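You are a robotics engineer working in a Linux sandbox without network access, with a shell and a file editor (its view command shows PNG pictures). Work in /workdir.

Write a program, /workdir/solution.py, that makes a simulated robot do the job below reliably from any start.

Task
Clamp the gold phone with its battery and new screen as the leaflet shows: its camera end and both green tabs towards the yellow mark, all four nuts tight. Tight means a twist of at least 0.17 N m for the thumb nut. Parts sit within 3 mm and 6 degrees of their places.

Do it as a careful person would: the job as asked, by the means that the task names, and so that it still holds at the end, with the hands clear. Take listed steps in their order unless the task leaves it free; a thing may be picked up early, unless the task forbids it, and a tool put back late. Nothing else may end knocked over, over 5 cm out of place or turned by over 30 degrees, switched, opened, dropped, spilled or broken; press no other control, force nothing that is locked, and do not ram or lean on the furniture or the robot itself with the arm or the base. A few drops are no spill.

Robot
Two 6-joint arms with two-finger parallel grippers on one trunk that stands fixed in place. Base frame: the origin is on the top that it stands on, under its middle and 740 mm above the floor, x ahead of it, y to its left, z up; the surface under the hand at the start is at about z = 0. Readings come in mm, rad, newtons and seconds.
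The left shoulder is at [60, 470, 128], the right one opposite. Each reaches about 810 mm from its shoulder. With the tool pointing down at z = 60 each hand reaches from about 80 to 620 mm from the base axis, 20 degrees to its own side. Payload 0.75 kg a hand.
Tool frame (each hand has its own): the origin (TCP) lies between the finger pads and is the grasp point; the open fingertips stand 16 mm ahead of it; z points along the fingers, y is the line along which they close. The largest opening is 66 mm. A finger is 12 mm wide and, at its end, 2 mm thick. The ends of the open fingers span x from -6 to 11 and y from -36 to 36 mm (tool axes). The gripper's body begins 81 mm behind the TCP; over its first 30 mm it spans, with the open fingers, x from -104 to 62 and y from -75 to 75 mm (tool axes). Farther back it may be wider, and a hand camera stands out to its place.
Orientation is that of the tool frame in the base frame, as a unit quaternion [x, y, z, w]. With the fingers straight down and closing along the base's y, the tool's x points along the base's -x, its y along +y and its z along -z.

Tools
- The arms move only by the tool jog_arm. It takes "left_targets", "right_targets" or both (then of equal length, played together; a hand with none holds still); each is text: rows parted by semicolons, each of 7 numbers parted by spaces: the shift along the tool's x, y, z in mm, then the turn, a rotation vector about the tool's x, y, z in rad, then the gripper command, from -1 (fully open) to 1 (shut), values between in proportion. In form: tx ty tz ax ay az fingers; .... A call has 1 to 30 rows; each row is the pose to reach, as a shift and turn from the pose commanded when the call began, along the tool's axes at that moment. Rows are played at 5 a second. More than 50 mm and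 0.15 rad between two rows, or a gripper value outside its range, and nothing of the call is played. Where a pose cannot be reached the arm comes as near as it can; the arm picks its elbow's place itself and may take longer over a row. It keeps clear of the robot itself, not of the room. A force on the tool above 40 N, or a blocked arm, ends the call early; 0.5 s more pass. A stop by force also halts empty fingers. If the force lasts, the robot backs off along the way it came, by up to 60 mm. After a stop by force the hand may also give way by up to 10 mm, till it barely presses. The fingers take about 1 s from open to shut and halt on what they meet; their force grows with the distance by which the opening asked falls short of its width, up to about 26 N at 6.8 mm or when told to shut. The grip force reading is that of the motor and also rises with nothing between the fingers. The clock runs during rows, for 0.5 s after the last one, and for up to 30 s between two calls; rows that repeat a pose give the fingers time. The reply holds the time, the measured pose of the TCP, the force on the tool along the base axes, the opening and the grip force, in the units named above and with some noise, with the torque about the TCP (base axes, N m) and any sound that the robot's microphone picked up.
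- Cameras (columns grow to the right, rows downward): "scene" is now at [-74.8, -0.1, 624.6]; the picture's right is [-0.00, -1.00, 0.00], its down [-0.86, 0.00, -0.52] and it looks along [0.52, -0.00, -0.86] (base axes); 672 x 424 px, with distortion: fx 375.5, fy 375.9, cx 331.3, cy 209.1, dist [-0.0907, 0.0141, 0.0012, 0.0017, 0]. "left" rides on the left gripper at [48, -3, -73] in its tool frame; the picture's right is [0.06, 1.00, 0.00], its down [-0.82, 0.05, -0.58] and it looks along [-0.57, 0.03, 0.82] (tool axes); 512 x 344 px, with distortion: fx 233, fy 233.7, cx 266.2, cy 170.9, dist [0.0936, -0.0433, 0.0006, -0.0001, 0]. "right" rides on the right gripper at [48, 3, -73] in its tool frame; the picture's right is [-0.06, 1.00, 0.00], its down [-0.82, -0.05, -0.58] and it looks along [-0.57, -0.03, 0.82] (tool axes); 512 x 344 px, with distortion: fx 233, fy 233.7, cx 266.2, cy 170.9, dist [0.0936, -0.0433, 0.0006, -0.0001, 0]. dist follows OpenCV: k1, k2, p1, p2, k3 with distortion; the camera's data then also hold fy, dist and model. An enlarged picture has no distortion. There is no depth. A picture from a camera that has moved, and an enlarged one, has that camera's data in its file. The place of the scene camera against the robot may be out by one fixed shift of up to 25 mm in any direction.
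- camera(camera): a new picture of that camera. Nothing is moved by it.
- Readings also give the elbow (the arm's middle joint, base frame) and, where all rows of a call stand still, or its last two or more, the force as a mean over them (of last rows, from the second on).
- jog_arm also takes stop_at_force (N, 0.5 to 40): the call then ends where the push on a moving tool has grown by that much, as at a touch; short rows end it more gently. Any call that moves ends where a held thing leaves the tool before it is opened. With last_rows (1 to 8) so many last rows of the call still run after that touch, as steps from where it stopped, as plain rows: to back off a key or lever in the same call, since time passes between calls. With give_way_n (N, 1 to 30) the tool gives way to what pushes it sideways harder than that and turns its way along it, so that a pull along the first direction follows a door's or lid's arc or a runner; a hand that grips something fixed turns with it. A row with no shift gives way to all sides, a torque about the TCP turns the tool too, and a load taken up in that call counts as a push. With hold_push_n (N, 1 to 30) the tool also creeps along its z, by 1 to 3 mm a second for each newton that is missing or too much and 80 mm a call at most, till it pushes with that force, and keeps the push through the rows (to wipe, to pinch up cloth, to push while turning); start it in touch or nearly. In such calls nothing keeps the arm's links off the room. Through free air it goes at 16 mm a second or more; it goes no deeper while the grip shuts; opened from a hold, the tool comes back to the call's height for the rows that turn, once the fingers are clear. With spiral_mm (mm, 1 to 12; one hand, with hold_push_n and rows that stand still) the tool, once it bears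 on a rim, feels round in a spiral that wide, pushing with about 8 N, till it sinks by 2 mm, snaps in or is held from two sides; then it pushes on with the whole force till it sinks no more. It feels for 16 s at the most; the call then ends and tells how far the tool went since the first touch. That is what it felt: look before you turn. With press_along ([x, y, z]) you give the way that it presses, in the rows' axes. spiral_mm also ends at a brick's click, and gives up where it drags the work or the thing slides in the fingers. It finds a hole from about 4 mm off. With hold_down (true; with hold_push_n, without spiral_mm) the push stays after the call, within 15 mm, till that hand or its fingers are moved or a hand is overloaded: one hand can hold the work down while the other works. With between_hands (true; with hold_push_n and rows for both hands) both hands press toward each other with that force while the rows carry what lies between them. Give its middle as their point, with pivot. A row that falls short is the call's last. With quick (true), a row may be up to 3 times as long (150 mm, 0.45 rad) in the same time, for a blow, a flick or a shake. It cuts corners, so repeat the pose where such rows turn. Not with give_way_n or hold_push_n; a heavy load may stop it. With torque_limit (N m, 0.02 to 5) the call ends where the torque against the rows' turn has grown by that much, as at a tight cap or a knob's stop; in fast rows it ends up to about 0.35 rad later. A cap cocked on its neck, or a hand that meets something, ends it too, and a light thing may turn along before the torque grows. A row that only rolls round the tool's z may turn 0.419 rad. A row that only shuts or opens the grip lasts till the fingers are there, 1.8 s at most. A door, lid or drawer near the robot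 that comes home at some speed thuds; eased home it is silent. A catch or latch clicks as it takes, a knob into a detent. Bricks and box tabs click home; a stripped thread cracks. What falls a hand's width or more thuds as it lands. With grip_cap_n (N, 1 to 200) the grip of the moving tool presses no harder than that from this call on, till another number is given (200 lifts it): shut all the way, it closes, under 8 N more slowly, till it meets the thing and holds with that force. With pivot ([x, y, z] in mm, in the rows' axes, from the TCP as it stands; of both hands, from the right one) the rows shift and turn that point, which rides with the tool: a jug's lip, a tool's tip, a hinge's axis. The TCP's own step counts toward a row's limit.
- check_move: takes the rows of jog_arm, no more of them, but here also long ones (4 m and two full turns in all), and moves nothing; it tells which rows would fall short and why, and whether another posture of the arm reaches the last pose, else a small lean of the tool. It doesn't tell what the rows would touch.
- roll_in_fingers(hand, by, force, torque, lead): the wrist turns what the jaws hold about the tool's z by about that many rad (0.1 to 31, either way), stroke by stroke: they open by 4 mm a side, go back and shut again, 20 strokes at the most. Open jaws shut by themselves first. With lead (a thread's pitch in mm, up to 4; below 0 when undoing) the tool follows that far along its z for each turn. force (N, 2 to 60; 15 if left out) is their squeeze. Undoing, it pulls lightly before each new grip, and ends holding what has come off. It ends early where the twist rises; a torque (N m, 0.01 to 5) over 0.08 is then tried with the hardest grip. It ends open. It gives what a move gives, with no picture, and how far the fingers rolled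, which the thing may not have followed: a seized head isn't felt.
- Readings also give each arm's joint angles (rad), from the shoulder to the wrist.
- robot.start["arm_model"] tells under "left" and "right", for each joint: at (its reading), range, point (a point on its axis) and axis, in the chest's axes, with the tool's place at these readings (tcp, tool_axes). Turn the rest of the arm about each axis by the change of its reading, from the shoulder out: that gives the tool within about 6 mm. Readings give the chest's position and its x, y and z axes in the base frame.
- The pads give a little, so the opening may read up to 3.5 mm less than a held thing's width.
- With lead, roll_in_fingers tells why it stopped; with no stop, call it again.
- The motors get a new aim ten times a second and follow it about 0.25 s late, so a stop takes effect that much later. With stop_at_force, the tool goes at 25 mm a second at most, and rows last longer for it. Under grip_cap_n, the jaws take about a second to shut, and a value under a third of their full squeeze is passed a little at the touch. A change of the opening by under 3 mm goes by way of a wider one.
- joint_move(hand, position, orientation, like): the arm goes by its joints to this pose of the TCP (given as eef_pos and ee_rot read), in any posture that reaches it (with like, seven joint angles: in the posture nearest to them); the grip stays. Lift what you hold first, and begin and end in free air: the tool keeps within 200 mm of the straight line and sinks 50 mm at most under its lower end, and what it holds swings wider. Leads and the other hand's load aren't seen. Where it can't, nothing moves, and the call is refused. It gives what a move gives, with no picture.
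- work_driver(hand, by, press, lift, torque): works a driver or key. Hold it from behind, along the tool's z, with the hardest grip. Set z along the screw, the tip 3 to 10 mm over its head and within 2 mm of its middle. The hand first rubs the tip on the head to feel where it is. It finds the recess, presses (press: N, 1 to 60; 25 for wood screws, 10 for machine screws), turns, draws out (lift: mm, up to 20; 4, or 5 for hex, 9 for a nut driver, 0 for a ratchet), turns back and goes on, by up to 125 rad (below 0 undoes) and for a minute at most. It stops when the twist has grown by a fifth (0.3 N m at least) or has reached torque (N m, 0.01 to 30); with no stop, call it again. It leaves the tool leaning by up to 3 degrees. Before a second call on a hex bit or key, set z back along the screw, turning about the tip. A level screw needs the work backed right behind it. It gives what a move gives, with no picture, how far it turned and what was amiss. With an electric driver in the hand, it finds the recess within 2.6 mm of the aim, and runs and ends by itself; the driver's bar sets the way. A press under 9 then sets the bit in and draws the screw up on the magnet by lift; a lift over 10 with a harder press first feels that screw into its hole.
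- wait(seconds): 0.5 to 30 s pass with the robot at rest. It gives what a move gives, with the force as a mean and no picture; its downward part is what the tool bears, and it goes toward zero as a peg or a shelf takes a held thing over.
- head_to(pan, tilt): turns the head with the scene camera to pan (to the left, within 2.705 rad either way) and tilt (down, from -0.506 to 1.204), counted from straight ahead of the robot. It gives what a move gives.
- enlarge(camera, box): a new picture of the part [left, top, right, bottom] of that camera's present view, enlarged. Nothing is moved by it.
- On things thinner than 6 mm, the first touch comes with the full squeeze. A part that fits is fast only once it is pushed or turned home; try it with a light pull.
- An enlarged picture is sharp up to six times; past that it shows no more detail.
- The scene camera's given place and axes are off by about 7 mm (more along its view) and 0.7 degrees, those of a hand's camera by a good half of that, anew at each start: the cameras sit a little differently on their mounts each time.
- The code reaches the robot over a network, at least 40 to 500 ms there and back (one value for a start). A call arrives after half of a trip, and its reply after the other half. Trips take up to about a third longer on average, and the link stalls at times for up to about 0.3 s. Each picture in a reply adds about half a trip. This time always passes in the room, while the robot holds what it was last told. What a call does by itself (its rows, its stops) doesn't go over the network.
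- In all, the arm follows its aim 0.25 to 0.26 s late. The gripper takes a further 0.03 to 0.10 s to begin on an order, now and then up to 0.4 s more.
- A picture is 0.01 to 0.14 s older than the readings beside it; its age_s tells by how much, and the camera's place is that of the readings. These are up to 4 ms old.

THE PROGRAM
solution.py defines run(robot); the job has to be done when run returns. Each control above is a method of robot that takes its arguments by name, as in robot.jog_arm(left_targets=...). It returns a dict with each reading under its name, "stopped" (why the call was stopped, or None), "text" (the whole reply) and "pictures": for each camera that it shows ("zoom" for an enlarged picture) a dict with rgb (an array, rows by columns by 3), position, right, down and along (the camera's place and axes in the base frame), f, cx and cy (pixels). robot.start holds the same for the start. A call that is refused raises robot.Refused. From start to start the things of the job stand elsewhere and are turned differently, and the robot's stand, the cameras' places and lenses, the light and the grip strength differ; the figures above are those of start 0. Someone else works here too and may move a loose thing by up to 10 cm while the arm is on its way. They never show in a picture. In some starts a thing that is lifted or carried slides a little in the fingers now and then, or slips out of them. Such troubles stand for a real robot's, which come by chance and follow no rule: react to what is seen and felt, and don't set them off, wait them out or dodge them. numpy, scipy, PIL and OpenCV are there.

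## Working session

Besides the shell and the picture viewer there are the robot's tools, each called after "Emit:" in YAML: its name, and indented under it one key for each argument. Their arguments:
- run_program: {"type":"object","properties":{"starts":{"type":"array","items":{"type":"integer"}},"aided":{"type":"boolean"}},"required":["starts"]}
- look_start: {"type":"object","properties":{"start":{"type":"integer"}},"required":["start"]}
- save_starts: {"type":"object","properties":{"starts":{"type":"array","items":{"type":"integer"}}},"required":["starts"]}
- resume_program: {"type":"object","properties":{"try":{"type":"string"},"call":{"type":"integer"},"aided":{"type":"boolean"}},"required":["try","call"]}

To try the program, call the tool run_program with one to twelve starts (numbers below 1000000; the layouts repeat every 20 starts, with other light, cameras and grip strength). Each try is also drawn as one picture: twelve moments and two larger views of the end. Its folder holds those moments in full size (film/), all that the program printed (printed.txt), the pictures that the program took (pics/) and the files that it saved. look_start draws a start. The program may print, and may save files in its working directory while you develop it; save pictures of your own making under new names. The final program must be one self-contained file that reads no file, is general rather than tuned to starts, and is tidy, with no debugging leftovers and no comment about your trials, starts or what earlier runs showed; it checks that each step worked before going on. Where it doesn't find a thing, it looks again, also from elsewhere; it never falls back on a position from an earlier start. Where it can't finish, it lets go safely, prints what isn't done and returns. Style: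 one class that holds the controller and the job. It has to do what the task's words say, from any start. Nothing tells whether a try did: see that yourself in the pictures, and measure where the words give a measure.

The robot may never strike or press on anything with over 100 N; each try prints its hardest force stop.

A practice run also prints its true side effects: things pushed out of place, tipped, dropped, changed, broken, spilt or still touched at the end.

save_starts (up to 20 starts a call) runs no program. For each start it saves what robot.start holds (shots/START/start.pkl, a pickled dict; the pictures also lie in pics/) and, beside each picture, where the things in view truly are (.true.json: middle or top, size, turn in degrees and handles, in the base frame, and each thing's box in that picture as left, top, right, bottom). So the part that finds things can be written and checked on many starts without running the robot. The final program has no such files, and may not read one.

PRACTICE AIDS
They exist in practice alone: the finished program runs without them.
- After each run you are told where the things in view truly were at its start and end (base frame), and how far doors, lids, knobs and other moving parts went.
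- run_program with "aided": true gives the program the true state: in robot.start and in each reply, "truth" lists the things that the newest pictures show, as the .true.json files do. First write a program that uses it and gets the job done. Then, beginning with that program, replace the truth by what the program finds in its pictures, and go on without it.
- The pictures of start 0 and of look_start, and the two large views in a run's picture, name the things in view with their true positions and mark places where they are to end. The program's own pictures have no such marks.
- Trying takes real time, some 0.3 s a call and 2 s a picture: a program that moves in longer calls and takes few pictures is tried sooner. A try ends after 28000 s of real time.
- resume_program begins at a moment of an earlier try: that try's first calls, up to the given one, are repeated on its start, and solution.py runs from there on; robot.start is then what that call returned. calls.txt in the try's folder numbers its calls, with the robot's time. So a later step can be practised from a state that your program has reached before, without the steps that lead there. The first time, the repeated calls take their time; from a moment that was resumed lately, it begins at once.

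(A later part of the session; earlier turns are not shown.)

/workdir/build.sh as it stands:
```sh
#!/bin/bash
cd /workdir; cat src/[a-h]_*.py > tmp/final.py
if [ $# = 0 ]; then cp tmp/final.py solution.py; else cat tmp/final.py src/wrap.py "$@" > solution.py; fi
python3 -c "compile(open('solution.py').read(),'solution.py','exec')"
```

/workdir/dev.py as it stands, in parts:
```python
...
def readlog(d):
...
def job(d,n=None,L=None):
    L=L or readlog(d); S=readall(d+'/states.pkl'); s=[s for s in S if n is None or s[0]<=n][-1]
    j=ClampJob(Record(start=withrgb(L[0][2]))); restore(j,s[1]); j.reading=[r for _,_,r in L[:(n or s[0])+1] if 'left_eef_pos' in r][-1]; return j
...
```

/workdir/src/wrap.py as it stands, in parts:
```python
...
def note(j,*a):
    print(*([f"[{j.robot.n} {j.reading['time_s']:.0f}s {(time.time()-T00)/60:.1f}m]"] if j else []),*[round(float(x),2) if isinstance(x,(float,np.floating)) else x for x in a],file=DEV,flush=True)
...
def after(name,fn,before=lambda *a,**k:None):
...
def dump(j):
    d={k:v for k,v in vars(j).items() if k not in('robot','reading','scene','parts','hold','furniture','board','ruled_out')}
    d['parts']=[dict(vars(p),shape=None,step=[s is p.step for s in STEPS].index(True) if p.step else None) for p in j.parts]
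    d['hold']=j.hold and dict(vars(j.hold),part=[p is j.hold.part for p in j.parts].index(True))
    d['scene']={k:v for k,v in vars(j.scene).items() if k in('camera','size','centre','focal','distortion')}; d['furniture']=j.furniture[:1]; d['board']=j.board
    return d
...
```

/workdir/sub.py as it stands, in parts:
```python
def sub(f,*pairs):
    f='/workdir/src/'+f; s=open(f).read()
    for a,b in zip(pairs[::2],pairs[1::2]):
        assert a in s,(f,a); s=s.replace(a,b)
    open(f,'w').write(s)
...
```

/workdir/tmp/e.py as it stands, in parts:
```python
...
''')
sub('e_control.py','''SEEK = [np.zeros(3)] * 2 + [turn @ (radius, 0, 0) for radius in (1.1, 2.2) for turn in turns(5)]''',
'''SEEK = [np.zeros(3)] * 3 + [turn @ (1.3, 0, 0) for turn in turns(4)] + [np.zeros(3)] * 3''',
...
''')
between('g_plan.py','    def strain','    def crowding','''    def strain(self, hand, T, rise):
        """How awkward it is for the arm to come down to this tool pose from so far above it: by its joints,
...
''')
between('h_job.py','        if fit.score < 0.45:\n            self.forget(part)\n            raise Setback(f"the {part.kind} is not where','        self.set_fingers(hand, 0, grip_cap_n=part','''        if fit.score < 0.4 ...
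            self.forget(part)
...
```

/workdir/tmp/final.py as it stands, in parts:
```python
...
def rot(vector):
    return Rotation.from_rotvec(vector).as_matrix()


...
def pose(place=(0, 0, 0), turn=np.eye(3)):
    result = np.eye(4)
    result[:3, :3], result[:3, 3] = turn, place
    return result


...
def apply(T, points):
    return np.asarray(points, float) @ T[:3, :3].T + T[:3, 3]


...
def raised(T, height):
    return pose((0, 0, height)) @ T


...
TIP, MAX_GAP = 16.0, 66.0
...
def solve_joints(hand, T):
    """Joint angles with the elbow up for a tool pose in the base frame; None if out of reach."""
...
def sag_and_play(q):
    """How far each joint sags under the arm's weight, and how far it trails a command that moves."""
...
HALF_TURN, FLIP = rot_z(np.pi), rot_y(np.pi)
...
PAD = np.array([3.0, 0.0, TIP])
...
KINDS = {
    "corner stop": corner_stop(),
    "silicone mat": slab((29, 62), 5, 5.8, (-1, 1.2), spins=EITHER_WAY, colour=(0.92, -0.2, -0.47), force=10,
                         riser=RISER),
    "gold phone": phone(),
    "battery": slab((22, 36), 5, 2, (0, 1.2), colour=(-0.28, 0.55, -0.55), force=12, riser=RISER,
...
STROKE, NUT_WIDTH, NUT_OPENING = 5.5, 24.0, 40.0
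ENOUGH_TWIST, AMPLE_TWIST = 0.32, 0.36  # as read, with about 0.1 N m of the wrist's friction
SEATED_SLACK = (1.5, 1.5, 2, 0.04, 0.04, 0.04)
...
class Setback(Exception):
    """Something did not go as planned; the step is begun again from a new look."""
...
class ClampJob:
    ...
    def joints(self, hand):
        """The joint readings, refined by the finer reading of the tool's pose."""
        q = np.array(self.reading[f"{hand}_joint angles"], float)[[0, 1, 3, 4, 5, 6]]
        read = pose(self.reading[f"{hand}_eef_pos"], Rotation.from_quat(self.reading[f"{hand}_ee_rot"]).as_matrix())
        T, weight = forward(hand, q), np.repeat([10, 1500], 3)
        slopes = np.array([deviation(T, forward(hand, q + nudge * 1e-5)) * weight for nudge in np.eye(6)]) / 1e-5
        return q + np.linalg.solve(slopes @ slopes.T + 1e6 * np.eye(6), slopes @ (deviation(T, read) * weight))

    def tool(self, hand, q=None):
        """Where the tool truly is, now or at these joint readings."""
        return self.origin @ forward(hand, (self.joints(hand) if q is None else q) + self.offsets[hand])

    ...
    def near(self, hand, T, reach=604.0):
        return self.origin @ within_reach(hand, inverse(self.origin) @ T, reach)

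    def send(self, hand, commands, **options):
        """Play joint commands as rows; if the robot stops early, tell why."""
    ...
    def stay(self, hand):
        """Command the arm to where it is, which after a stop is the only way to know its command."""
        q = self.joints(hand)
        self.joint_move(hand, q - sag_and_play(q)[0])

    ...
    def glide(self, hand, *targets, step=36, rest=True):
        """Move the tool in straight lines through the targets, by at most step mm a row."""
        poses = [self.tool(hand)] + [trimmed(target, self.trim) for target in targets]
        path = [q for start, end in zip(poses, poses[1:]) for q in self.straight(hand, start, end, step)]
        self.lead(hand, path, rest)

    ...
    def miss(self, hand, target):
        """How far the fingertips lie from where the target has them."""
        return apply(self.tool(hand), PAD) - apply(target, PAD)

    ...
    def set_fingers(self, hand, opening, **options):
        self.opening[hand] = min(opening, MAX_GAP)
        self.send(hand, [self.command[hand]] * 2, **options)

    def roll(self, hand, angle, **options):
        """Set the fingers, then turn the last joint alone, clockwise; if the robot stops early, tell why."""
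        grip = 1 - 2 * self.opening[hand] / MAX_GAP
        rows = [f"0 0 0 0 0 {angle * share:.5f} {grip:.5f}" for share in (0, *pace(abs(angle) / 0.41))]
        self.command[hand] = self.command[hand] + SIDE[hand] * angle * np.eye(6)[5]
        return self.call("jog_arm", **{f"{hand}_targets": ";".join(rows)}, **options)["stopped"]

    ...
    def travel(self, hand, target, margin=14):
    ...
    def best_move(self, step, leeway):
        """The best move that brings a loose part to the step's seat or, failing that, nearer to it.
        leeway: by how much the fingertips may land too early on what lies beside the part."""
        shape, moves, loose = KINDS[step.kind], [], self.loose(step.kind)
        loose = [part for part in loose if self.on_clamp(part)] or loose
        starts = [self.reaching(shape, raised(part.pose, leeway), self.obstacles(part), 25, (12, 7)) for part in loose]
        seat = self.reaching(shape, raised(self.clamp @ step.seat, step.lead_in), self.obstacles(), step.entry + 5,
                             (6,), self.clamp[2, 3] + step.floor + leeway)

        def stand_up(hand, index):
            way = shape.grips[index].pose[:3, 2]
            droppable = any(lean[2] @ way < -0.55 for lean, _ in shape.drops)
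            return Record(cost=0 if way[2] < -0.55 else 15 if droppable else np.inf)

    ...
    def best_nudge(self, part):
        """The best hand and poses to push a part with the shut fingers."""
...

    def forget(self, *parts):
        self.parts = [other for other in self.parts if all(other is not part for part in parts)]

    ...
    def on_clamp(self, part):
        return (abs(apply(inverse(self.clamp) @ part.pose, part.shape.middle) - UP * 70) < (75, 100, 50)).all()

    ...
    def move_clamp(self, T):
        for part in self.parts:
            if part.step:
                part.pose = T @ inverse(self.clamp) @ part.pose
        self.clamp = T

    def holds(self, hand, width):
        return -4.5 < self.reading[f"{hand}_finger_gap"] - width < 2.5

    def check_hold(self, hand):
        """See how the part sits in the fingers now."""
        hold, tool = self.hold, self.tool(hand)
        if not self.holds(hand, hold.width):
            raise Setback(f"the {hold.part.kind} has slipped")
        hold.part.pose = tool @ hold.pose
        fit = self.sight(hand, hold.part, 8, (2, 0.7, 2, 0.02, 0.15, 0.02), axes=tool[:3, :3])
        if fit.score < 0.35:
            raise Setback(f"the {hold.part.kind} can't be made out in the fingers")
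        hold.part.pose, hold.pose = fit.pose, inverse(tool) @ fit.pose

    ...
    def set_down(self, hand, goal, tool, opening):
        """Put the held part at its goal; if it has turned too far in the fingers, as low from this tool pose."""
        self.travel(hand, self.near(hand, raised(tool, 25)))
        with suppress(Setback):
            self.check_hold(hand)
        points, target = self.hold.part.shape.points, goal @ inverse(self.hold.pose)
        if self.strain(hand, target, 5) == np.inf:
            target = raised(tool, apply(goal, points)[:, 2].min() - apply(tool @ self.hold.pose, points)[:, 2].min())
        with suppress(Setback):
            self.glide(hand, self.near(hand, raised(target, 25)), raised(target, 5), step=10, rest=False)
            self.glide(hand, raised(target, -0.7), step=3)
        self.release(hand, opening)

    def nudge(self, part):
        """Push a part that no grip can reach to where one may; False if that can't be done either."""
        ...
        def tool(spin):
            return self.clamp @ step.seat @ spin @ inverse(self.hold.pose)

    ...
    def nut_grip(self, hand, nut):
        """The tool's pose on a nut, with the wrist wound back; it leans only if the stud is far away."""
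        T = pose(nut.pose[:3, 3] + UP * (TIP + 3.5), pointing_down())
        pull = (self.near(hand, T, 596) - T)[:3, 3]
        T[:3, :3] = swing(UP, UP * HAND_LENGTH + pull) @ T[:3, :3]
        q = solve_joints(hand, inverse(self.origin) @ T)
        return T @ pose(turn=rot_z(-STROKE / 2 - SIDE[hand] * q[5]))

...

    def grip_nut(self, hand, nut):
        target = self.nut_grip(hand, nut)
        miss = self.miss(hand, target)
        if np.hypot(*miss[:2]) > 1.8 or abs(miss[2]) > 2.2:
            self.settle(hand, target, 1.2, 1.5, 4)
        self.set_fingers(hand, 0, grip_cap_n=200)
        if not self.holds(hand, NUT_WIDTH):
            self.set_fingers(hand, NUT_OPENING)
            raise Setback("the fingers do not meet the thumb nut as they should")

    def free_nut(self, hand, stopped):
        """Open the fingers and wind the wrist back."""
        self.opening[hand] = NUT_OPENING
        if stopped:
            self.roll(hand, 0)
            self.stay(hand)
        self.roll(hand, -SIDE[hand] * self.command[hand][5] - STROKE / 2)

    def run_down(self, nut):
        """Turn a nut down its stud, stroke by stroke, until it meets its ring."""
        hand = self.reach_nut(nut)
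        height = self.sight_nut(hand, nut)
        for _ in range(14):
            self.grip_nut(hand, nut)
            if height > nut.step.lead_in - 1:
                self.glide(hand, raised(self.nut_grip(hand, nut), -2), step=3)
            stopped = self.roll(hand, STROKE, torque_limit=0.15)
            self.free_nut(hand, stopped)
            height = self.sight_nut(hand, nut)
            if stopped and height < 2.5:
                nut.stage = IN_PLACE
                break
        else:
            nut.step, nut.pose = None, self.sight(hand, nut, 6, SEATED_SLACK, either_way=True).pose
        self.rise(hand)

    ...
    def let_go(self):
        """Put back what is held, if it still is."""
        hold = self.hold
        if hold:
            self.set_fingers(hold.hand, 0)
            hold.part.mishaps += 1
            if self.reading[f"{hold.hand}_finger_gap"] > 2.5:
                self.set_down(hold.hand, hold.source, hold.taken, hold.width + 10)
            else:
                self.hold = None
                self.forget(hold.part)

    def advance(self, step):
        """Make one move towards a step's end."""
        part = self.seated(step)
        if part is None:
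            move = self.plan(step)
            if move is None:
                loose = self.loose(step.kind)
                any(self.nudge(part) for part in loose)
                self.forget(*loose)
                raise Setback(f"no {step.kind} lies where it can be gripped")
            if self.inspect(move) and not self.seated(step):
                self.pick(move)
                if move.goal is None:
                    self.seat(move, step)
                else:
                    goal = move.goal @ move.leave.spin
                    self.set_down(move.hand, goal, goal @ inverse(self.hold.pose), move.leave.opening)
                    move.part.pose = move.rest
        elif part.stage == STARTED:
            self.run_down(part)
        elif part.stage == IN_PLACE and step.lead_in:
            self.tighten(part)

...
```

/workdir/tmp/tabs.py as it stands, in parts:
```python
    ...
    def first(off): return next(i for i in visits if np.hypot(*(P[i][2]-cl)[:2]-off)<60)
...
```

```bash
cd /workdir && cat > tmp/s2.py <<'E'
from dev import *
import sys
def show(d,lo,hi,hand='left'):
    L=readlog(d); j=job(d,lo,L); print(d)
    # commanded pose, rebuilt from the last joint_move
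    k=max(i for i in range(lo) if L[i][0]=='joint_move' and L[i][1]['hand']==hand)
    C=pose(L[k][1]['position'],Rotation.from_quat(L[k][1]['orientation']).as_matrix())
    for i in range(k+1,hi+1):
        n,a,r=L[i]
        if n=='joint_move' and a['hand']==hand: C=pose(a['position'],Rotation.from_quat(a['orientation']).as_matrix())
        if n=='jog_arm' and hand+'_targets' in a:
            rows=np.array([[float(x) for x in s.split()] for s in a[hand+'_targets'].split(';')])
            Cs=[C@pose(x[:3],rot(x[3:6])) for x in rows]; C=Cs[-1]
            if i>=lo:
                j.reading=r; q=j.joints(hand); qc=solve_joints(hand,C); sag,play=sag_and_play(q)
                print(i,len(rows),'t %.1f'%r['time_s'],'gap',r[hand+'_finger_gap'],'z %.1f'%apply(j.tool(hand),(0,0,TIP))[2],'q',(q[1:3]*1e3).round(),'cmd+sag-q',((qc+sag-q)[:5]*1e3).round(1),'play',(play[1:3]*1e3).round(),'F',r[hand+'_wrist_force'][2])
show('runs/030_start104',647,672)
show('runs/030_start107',631,642)
E
python3 -m tmp.s2
```

```text
runs/030_start104
648 30 t 1340.6 gap 40.2 z 108.2 q [974. 332.] cmd+sag-q [  2.    0.7  23.7  -0.4 -12.9] play [16. 10.] F 0.7
649 1 t 1341.4 gap 40.2 z 102.2 q [960. 380.] cmd+sag-q [ -3.7  -1.  -15.1  -2.7  14.9] play [16. 10.] F 1.3
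651 14 t 1345.3 gap 40.2 z 84.4 q [898. 560.] cmd+sag-q [ 0.3  6.1 -6.5  3.9 -1.7] play [16. 10.] F -2.4
652 13 t 1348.5 gap 40.2 z 78.8 q [891. 592.] cmd+sag-q [  0.   11.6 -31.6  -0.4  22.8] play [16. 10.] F 1.6
653 15 t 1352.2 gap 40.2 z 83.0 q [904. 554.] cmd+sag-q [-0.2  1.7 -9.1  3.3  2. ] play [16. 10.] F -3.0
654 2 t 1353.6 gap 22.1 z 82.3 q [904. 555.] cmd+sag-q [ -1.4   1.5 -10.9  -0.9  12. ] play [16. 10.] F 0.0
655 9 t 1356.3 gap 22.1 z 87.9 q [901. 542.] cmd+sag-q [-0.1  2.5 13.8 -0.5 -9.2] play [16. 10.] F 0.3
656 16 t 1360.2 gap 22.1 z 84.7 q [900. 555.] cmd+sag-q [0.8 3.9 0.5 2.9 1.9] play [16. 10.] F 6.0
657 16 t 1364.2 gap 40.0 z 84.2 q [898. 560.] cmd+sag-q [ 1.1  5.5 -4.1 -0.3 -0.4] play [16. 10.] F -2.5
659 2 t 1366.2 gap 22.1 z 84.6 q [899. 557.] cmd+sag-q [ 0.5  4.7 -1.3 -0.5 -3.5] play [16. 10.] F -0.6
660 10 t 1368.8 gap 22.1 z 84.7 q [904. 547.] cmd+sag-q [ -0.6  -1.    8.    1.5 -10.4] play [16. 10.] F 0.6
661 16 t 1373.1 gap 22.1 z 84.0 q [902. 553.] cmd+sag-q [ 1.4  0.8  2.4 -0.9 -6.5] play [16. 10.] F -0.1
662 16 t 1377.1 gap 40.0 z 82.1 q [903. 559.] cmd+sag-q [ 0.8  0.5 -3.6  0.5  7.5] play [16. 10.] F 1.7
664 9 t 1380.0 gap 40.0 z 83.4 q [910. 541.] cmd+sag-q [ 0.4 -1.8  3.5  1.   1.2] play [16. 10.] F 0.8
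665 13 t 1383.2 gap 40.0 z 85.8 q [900. 552.] cmd+sag-q [-0.2  7.   0.1  0.6 -0.2] play [16. 10.] F -0.8
666 13 t 1386.6 gap 40.0 z 76.4 q [904. 576.] cmd+sag-q [ 0.2  0.6 -6.9 -0.2  8.4] play [16. 10.] F 1.2
667 14 t 1390.0 gap 40.0 z 77.2 q [901. 577.] cmd+sag-q [ -0.1   4.5 -20.1  -1.4  12.2] play [16. 10.] F -2.6
668 2 t 1391.2 gap 22.1 z 85.0 q [903. 549.] cmd+sag-q [-0.6  3.   8.8  2.  -9.6] play [16. 10.] F -0.2
669 10 t 1393.8 gap 22.1 z 84.9 q [894. 567.] cmd+sag-q [ 0.6 11.8 -8.8 -0.7  0.7] play [16. 10.] F 4.2
670 16 t 1398.1 gap 22.1 z 84.3 q [897. 562.] cmd+sag-q [ 0.8  8.3 -4.  -2.1 -2.2] play [16. 10.] F 1.3
671 16 t 1402.2 gap 40.0 z 85.5 q [900. 553.] cmd+sag-q [ 1.2  5.6  5.1 -0.6 -4.2] play [16. 10.] F -1.3
runs/030_start107
632 30 t 1332.7 gap 40.2 z 108.5 q [925. 426.] cmd+sag-q [  2.6  45.2 -62.9  -1.   27.9] play [16. 10.] F -2.2
633 1 t 1333.5 gap 40.2 z 114.2 q [934. 389.] cmd+sag-q [ -3.3  20.5 -16.6   2.8   2.2] play [16. 10.] F -1.8
635 17 t 1337.9 gap 40.2 z 85.2 q [894. 565.] cmd+sag-q [-0.2  6.7 -2.8  1.6  1. ] play [16. 10.] F -1.5
636 12 t 1340.9 gap 40.2 z 77.5 q [894. 590.] cmd+sag-q [ -0.    4.6 -16.7   1.1  10.7] play [16. 10.] F 0.5
637 15 t 1344.5 gap 40.2 z 82.2 q [898. 567.] cmd+sag-q [ -0.3   3.5 -11.9  -1.1   5.8] play [16. 10.] F -1.4
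638 2 t 1345.9 gap 22.0 z 85.9 q [897. 557.] cmd+sag-q [-0.7  4.9 -2.2  2.2 -2.6] play [16. 10.] F 0.0
639 10 t 1348.5 gap 22.0 z 85.6 q [901. 550.] cmd+sag-q [ -0.6  -1.5  16.1   0.9 -14. ] play [16. 10.] F -0.7
640 16 t 1352.3 gap 22.0 z 83.4 q [893. 573.] cmd+sag-q [ 2.   6.7 -7.3 -1.6  3.1] play [16. 10.] F 6.1
641 16 t 1356.3 gap 40.0 z 84.3 q [895. 567.] cmd+sag-q [ 2.   5.3 -1.6 -2.1  5.6] play [16. 10.] F 1.3
```

```bash
cd /workdir && cat > tmp/s3.py <<'E'
from dev import *
R=[]
for d in sorted(glob.glob('runs/02[6-9]_start*')+glob.glob('runs/030_start*')+glob.glob('runs/033_start*')):
    if not os.path.exists(d+'/log.pkl'): continue
    L=readlog(d); prev=None
    for i,(n,a,r) in enumerate(L):
        if 'left_eef_pos' not in r: continue
        if n=='jog_arm' and prev is not None and not r.get('stopped'):
            hand='left' if 'left_targets' in a else 'right'
            rows=np.array([[float(x) for x in s.split()] for s in a[hand+'_targets'].split(';')])
            if abs(rows[:,:5]).max()<1e-4:
                kind='roll' if abs(rows[:,5]).max()>1 else 'turn' if abs(rows[:,5]).max()>1e-3 else 'still'
                op='shut' if r[hand+'_finger_gap']<prev[hand+'_finger_gap']-2 else 'open' if r[hand+'_finger_gap']>prev[hand+'_finger_gap']+2 else 'same'
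                R.append((kind,op,prev[hand+'_joint angles'][3],r[hand+'_eef_pos'][2]-prev[hand+'_eef_pos'][2],r[hand+'_joint angles'][3]-prev[hand+'_joint angles'][3],r[hand+'_eef_pos'][2],d,i))
        prev=r
pickle.dump(R,open('tmp/drift.pkl','wb'))
for kind,op in (('still','shut'),('still','open'),('still','same'),('roll','same'),('roll','open')):
    print(kind,op)
    for lo,hi in ((0,.45),(.45,.52),(.52,.56),(.56,.58),(.58,.62),(.62,.68),(.68,.75),(.75,.9),(.9,1.2),(1.2,3)):
        x=np.array([r[3] for r in R if r[0]==kind and r[1]==op and lo<=r[2]<hi])
        if len(x): print(f'  {lo}-{hi} n={len(x)} mean {x.mean():.1f} sd {x.std():.1f} min {x.min():.1f} max {x.max():.1f} >2: {(abs(x)>2).mean():.2f}')
E
python3 -m tmp.s3
```

```text
still shut
  0.52-0.56 n=89 mean 0.1 sd 1.7 min -3.8 max 4.9 >2: 0.20
  0.56-0.58 n=166 mean 0.6 sd 1.8 min -5.5 max 7.8 >2: 0.23
  0.58-0.62 n=41 mean 0.3 sd 1.3 min -2.7 max 3.2 >2: 0.12
  0.62-0.68 n=6 mean 0.2 sd 2.2 min -4.4 max 2.8 >2: 0.33
  0.68-0.75 n=11 mean -0.4 sd 1.9 min -4.5 max 1.5 >2: 0.18
  0.75-0.9 n=69 mean 0.1 sd 1.0 min -3.7 max 2.5 >2: 0.07
  0.9-1.2 n=726 mean 0.0 sd 0.8 min -5.5 max 2.4 >2: 0.04
  1.2-3 n=1418 mean 0.1 sd 0.4 min -4.5 max 5.9 >2: 0.01
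still open
  0.52-0.56 n=33 mean 0.0 sd 2.3 min -6.6 max 4.2 >2: 0.30
  0.56-0.58 n=34 mean 0.5 sd 1.6 min -1.4 max 5.9 >2: 0.12
  0.58-0.62 n=7 mean -1.4 sd 1.4 min -3.6 max 0.1 >2: 0.29
  0.62-0.68 n=4 mean 0.5 sd 0.5 min -0.3 max 1.1 >2: 0.00
  0.68-0.75 n=10 mean 0.4 sd 1.0 min -0.2 max 2.4 >2: 0.20
  0.75-0.9 n=163 mean 0.3 sd 0.9 min -2.8 max 4.1 >2: 0.06
  0.9-1.2 n=662 mean 0.2 sd 0.4 min -2.0 max 2.3 >2: 0.00
  1.2-3 n=499 mean 0.1 sd 0.3 min -1.8 max 2.1 >2: 0.00
still same
  0-0.45 n=3 mean 0.9 sd 1.0 min 0.0 max 2.3 >2: 0.33
  0.75-0.9 n=1 mean -0.1 sd 0.0 min -0.1 max -0.1 >2: 0.00
  0.9-1.2 n=2 mean -0.0 sd 0.1 min -0.1 max 0.1 >2: 0.00
  1.2-3 n=15 mean 0.0 sd 0.1 min -0.2 max 0.2 >2: 0.00
roll same
  0.45-0.52 n=1 mean -1.2 sd 0.0 min -1.2 max -1.2 >2: 0.00
  0.52-0.56 n=93 mean -0.9 sd 1.4 min -5.9 max 3.6 >2: 0.17
  0.56-0.58 n=120 mean -0.4 sd 0.8 min -3.4 max 4.4 >2: 0.03
  0.58-0.62 n=39 mean -0.6 sd 0.5 min -1.6 max 1.5 >2: 0.00
  0.75-0.9 n=26 mean -0.7 sd 0.4 min -2.4 max 0.6 >2: 0.04
  0.9-1.2 n=469 mean -0.6 sd 0.5 min -1.2 max 2.6 >2: 0.00
  1.2-3 n=301 mean -0.6 sd 0.3 min -1.2 max 0.7 >2: 0.00
roll open
  0.52-0.56 n=72 mean 0.4 sd 2.7 min -7.5 max 7.5 >2: 0.43
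  0.56-0.58 n=114 mean 0.5 sd 2.3 min -6.1 max 7.8 >2: 0.26
  0.58-0.62 n=36 mean 0.7 sd 1.8 min -3.2 max 4.8 >2: 0.28
  0.75-0.9 n=26 mean 0.7 sd 1.4 min -1.6 max 3.6 >2: 0.19
  0.9-1.2 n=418 mean 0.6 sd 0.7 min -2.3 max 3.7 >2: 0.05
  1.2-3 n=269 mean 0.4 sd 0.3 min -0.4 max 1.9 >2: 0.00
```

```bash
cd /workdir && mkdir -p tmp/src_v1 && cp src/*.py tmp/src_v1/ && cat sub.py && python3 - <<'E'
from sub import sub
sub('h_job.py',
'''    def forget(self, *parts):''',
'''    def next_up(self, kind):
        """The loose parts to choose from: any that lie on the clamp have to go first."""
        return [part for part in self.loose(kind) if self.on_clamp(part)] or self.loose(kind)

    def forget(self, *parts):''',
'''    def check_hold(self, hand):''',
'''    def empty(self, hand):
        """Whether the fingers, given time to shut, hold nothing."""
        self.opening[hand] = 0
        self.send(hand, [self.command[hand]] * 15)
        return self.reading[f"{hand}_finger_gap"] < 2.5

    def check_hold(self, hand):''',
'''        self.travel(hand, self.near(hand, raised(tool, 25)))
        with suppress(Setback):
            self.check_hold(hand)
''',
'''        self.travel(hand, self.near(hand, raised(tool, 25)))
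        if not self.holds(hand, self.hold.width) and self.empty(hand):
            raise Setback(f"the {self.hold.part.kind} has slipped")
        with suppress(Setback):
            self.check_hold(hand)
''',
'''    def grip_nut(self, hand, nut):
        target = self.nut_grip(hand, nut)
''',
'''    def grip_nut(self, hand, nut, press=False):
        """Shut the fingers on a nut and, if asked, bear down on it. That is left to the shoulder alone, led past
        its play, so that a wavering elbow can't lift a loose nut off its stud."""
        target = self.nut_grip(hand, nut)
''',
'''        self.set_fingers(hand, 0, grip_cap_n=200)
        if not self.holds(hand, NUT_WIDTH):
            self.set_fingers(hand, NUT_OPENING)
            raise Setback("the fingers do not meet the thumb nut as they should")

    def free_nut(self, hand, stopped):
        """Open the fingers and wind the wrist back."""
        self.opening[hand] = NUT_OPENING
        if stopped:
            self.roll(hand, 0)
            self.stay(hand)
''',
'''        q, bearing, self.opening[hand] = self.joints(hand), self.command[hand].copy(), 0
        if press:
            sag, play = sag_and_play(q)
            bearing[1] = (q - sag + play)[1] + NUT_PRESS
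        self.send(hand, [self.command[hand], bearing], grip_cap_n=200)
        if not self.holds(hand, NUT_WIDTH):
            self.free_nut(hand, press)
            raise Setback("the fingers do not meet the thumb nut as they should")

    def free_nut(self, hand, strained):
        """Open the fingers, let a strained arm rest and wind the wrist back."""
        self.opening[hand] = NUT_OPENING
        if strained:
            self.roll(hand, 0)
            self.stay(hand)
''',
'''            self.grip_nut(hand, nut)
            if height > nut.step.lead_in - 1:
                self.glide(hand, raised(self.nut_grip(hand, nut), -2), step=3)
            stopped = self.roll(hand, STROKE, torque_limit=0.15)
            self.free_nut(hand, stopped)
''',
'''            loose = height > nut.step.lead_in - 1.5
            self.grip_nut(hand, nut, press=loose)
            stopped = self.roll(hand, STROKE, torque_limit=0.15)
            self.free_nut(hand, stopped or loose)
''',
'''            self.set_fingers(hold.hand, 0)
            hold.part.mishaps += 1
            if self.reading[f"{hold.hand}_finger_gap"] > 2.5:
                self.set_down(hold.hand, hold.source, hold.taken, hold.width + 10)
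            else:
                self.hold = None
                self.forget(hold.part)
''',
'''            hold.part.mishaps += 1
            if self.empty(hold.hand):
                self.hold = None
                self.forget(hold.part)
            else:
                self.set_down(hold.hand, hold.source, hold.taken, hold.width + 10)
''',
'''                loose = self.loose(step.kind)
                any(self.nudge(part) for part in loose)
                self.forget(*loose)
''',
'''                stuck = self.next_up(step.kind)
                any(self.nudge(part) for part in stuck)
                self.forget(*stuck)
''')
sub('g_plan.py',
'''        shape, moves, loose = KINDS[step.kind], [], self.loose(step.kind)
        loose = [part for part in loose if self.on_clamp(part)] or loose
''',
'''        shape, moves, loose = KINDS[step.kind], [], self.next_up(step.kind)
''')
sub('e_control.py',
'''ENOUGH_TWIST, AMPLE''',
'''NUT_PRESS = 0.008  # rad at the shoulder, some 6 N at the fingers
ENOUGH_TWIST, AMPLE''')
E
cat > src/exp12.py <<'E'
CAP=2900
def tipz(j,h): return apply(j.tool(h),(0,0,TIP))
after('grip_nut',lambda j,b,r,h,n,press=False:note(j,'  grip',h,press,'q2',j.joints(h)[2],'miss',j.miss(h,j.nut_grip(h,n)),'gap',j.reading[h+'_finger_gap'],'F',j.reading[h+'_wrist_force']))
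after('empty',lambda j,b,r,h:note(j,'  EMPTY',r,j.reading[h+'_finger_gap'],j.reading[h+'_gripper_force']))
E
./build.sh src/exp12.py && diff <(cat tmp/final_v1.py) tmp/final.py | grep -c '^[<>]'; python3 -m tmp.mock runs/021_start17 1 2>&1 | tail -3; python3 -m tmp.t8 2>&1 | tail -3; python3 -m tmp.smoke runs/029_start86 2>&1 | tail -5
```

```text
def sub(f,*pairs):
    f='/workdir/src/'+f; s=open(f).read()
    for a,b in zip(pairs[::2],pairs[1::2]):
        assert a in s,(f,a); s=s.replace(a,b)
    open(f,'w').write(s)
def between(f,a,b,new):
    f='/workdir/src/'+f; s=open(f).read(); i=s.index(a); k=s.index(b,i) if b else len(s); open(f,'w').write(s[:i]+new+s[k:])
54
Giving up: TypeError: <lambda>() got an unexpected keyword argument 'press'.
Not done: put on a thumb nut, put on a thumb nut, put on a thumb nut, put on a thumb nut, tighten a thumb nut, tighten a thumb nut, tighten a thumb nut, tighten a thumb nut.
249 485.3
2 True 2 True 8.554425477981567 26.86259433665949 right [ 0.01 -0.01 -1.  ] [[  -0.87 -178.43]
 [   0.5    70.27]
 [   0.     12.5 ]]
[493 961s 1.0m]   nut height 6.26
[494 964s 1.0m]   settle True 1 miss [-0.5  -0.78 -0.13] trim [0. 0. 0.]
[495 965s 1.0m]   grip left True q2 1.07 miss [ 0.35 -0.11 -0.36] gap 22.3 F [1.1, -2.2, -0.5]
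[496 967s 1.0m] STROKE left 0.0 tq -0.04 gap 22.3  
```

```bash
cd /workdir && grep -n "grip_nut\|lambda" tmp/mock.py | cut -c1-200; sed -i 's/grip_nut=lambda \([a-z,]*\):/grip_nut=lambda \1,press=False:/' tmp/mock.py; python3 -m tmp.mock runs/021_start17 1 2>&1 | tail -3
```

```text
29:C.sight=sight; C.sight_clamp=lambda j,h:None; C.get_ready=lambda j:None; C.survey=lambda j:j.park_both()
30:_p=C.pick; C.pick=lambda j,m:(setattr(R,'width',m.grip.width),_p(j,m))
31:_g=C.grip_nut; C.grip_nut=lambda j,h,n:(setattr(R,'width',24),_g(j,h,n))
The phone is clamped and all four nuts are tight.
362 654.8
```

```bash
cd /workdir && sed -i 's/_g(j,h,n))/_g(j,h,n,press))/' tmp/mock.py && python3 -m tmp.mock runs/021_start17 1 2>&1 | tail -2; cat > tmp/r3.py <<'E'
from dev import *
d='runs/030_start104'; L=readlog(d); j=job(d,653,L)
q=j.joints('left'); sag,play=sag_and_play(q); c=q-sag; b=c.copy(); b[1]=(q-sag+play)[1]+NUT_PRESS
print(apply(j.tool('left',b),PAD)-apply(j.tool('left',c),PAD), apply(j.tool('left',q+NUT_PRESS*np.eye(6)[1]),PAD)-apply(j.tool('left',q),PAD))
d='runs/033_start129'; L=readlog(d); j=job(d,596,L)
j.move_clamp(np.eye(4)); loose=j.loose('thumb nut'); nut=loose[1]; nut.pose=pose((55.7,-60.6,33.8),FLIP)
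print([p.pose[:3,3] for p in j.next_up('thumb nut')]); m=j.best_nudge(nut); print(m.cost,m.hand,apply(m.start,PAD),apply(m.end,PAD),m.start[:3,2])
E
python3 -m tmp.r3
```

```text
The phone is clamped and all four nuts are tight.
362 654.8
[ -0.51   0.63 -13.75] [-0.24  0.29 -4.63]
[array([ 55.7, -60.6,  33.8])]
2.527196607585392 right [ 55.7 -60.6  31.3] [ 55.7 -95.6  31.3] [ 0.    0.26 -0.97]
```

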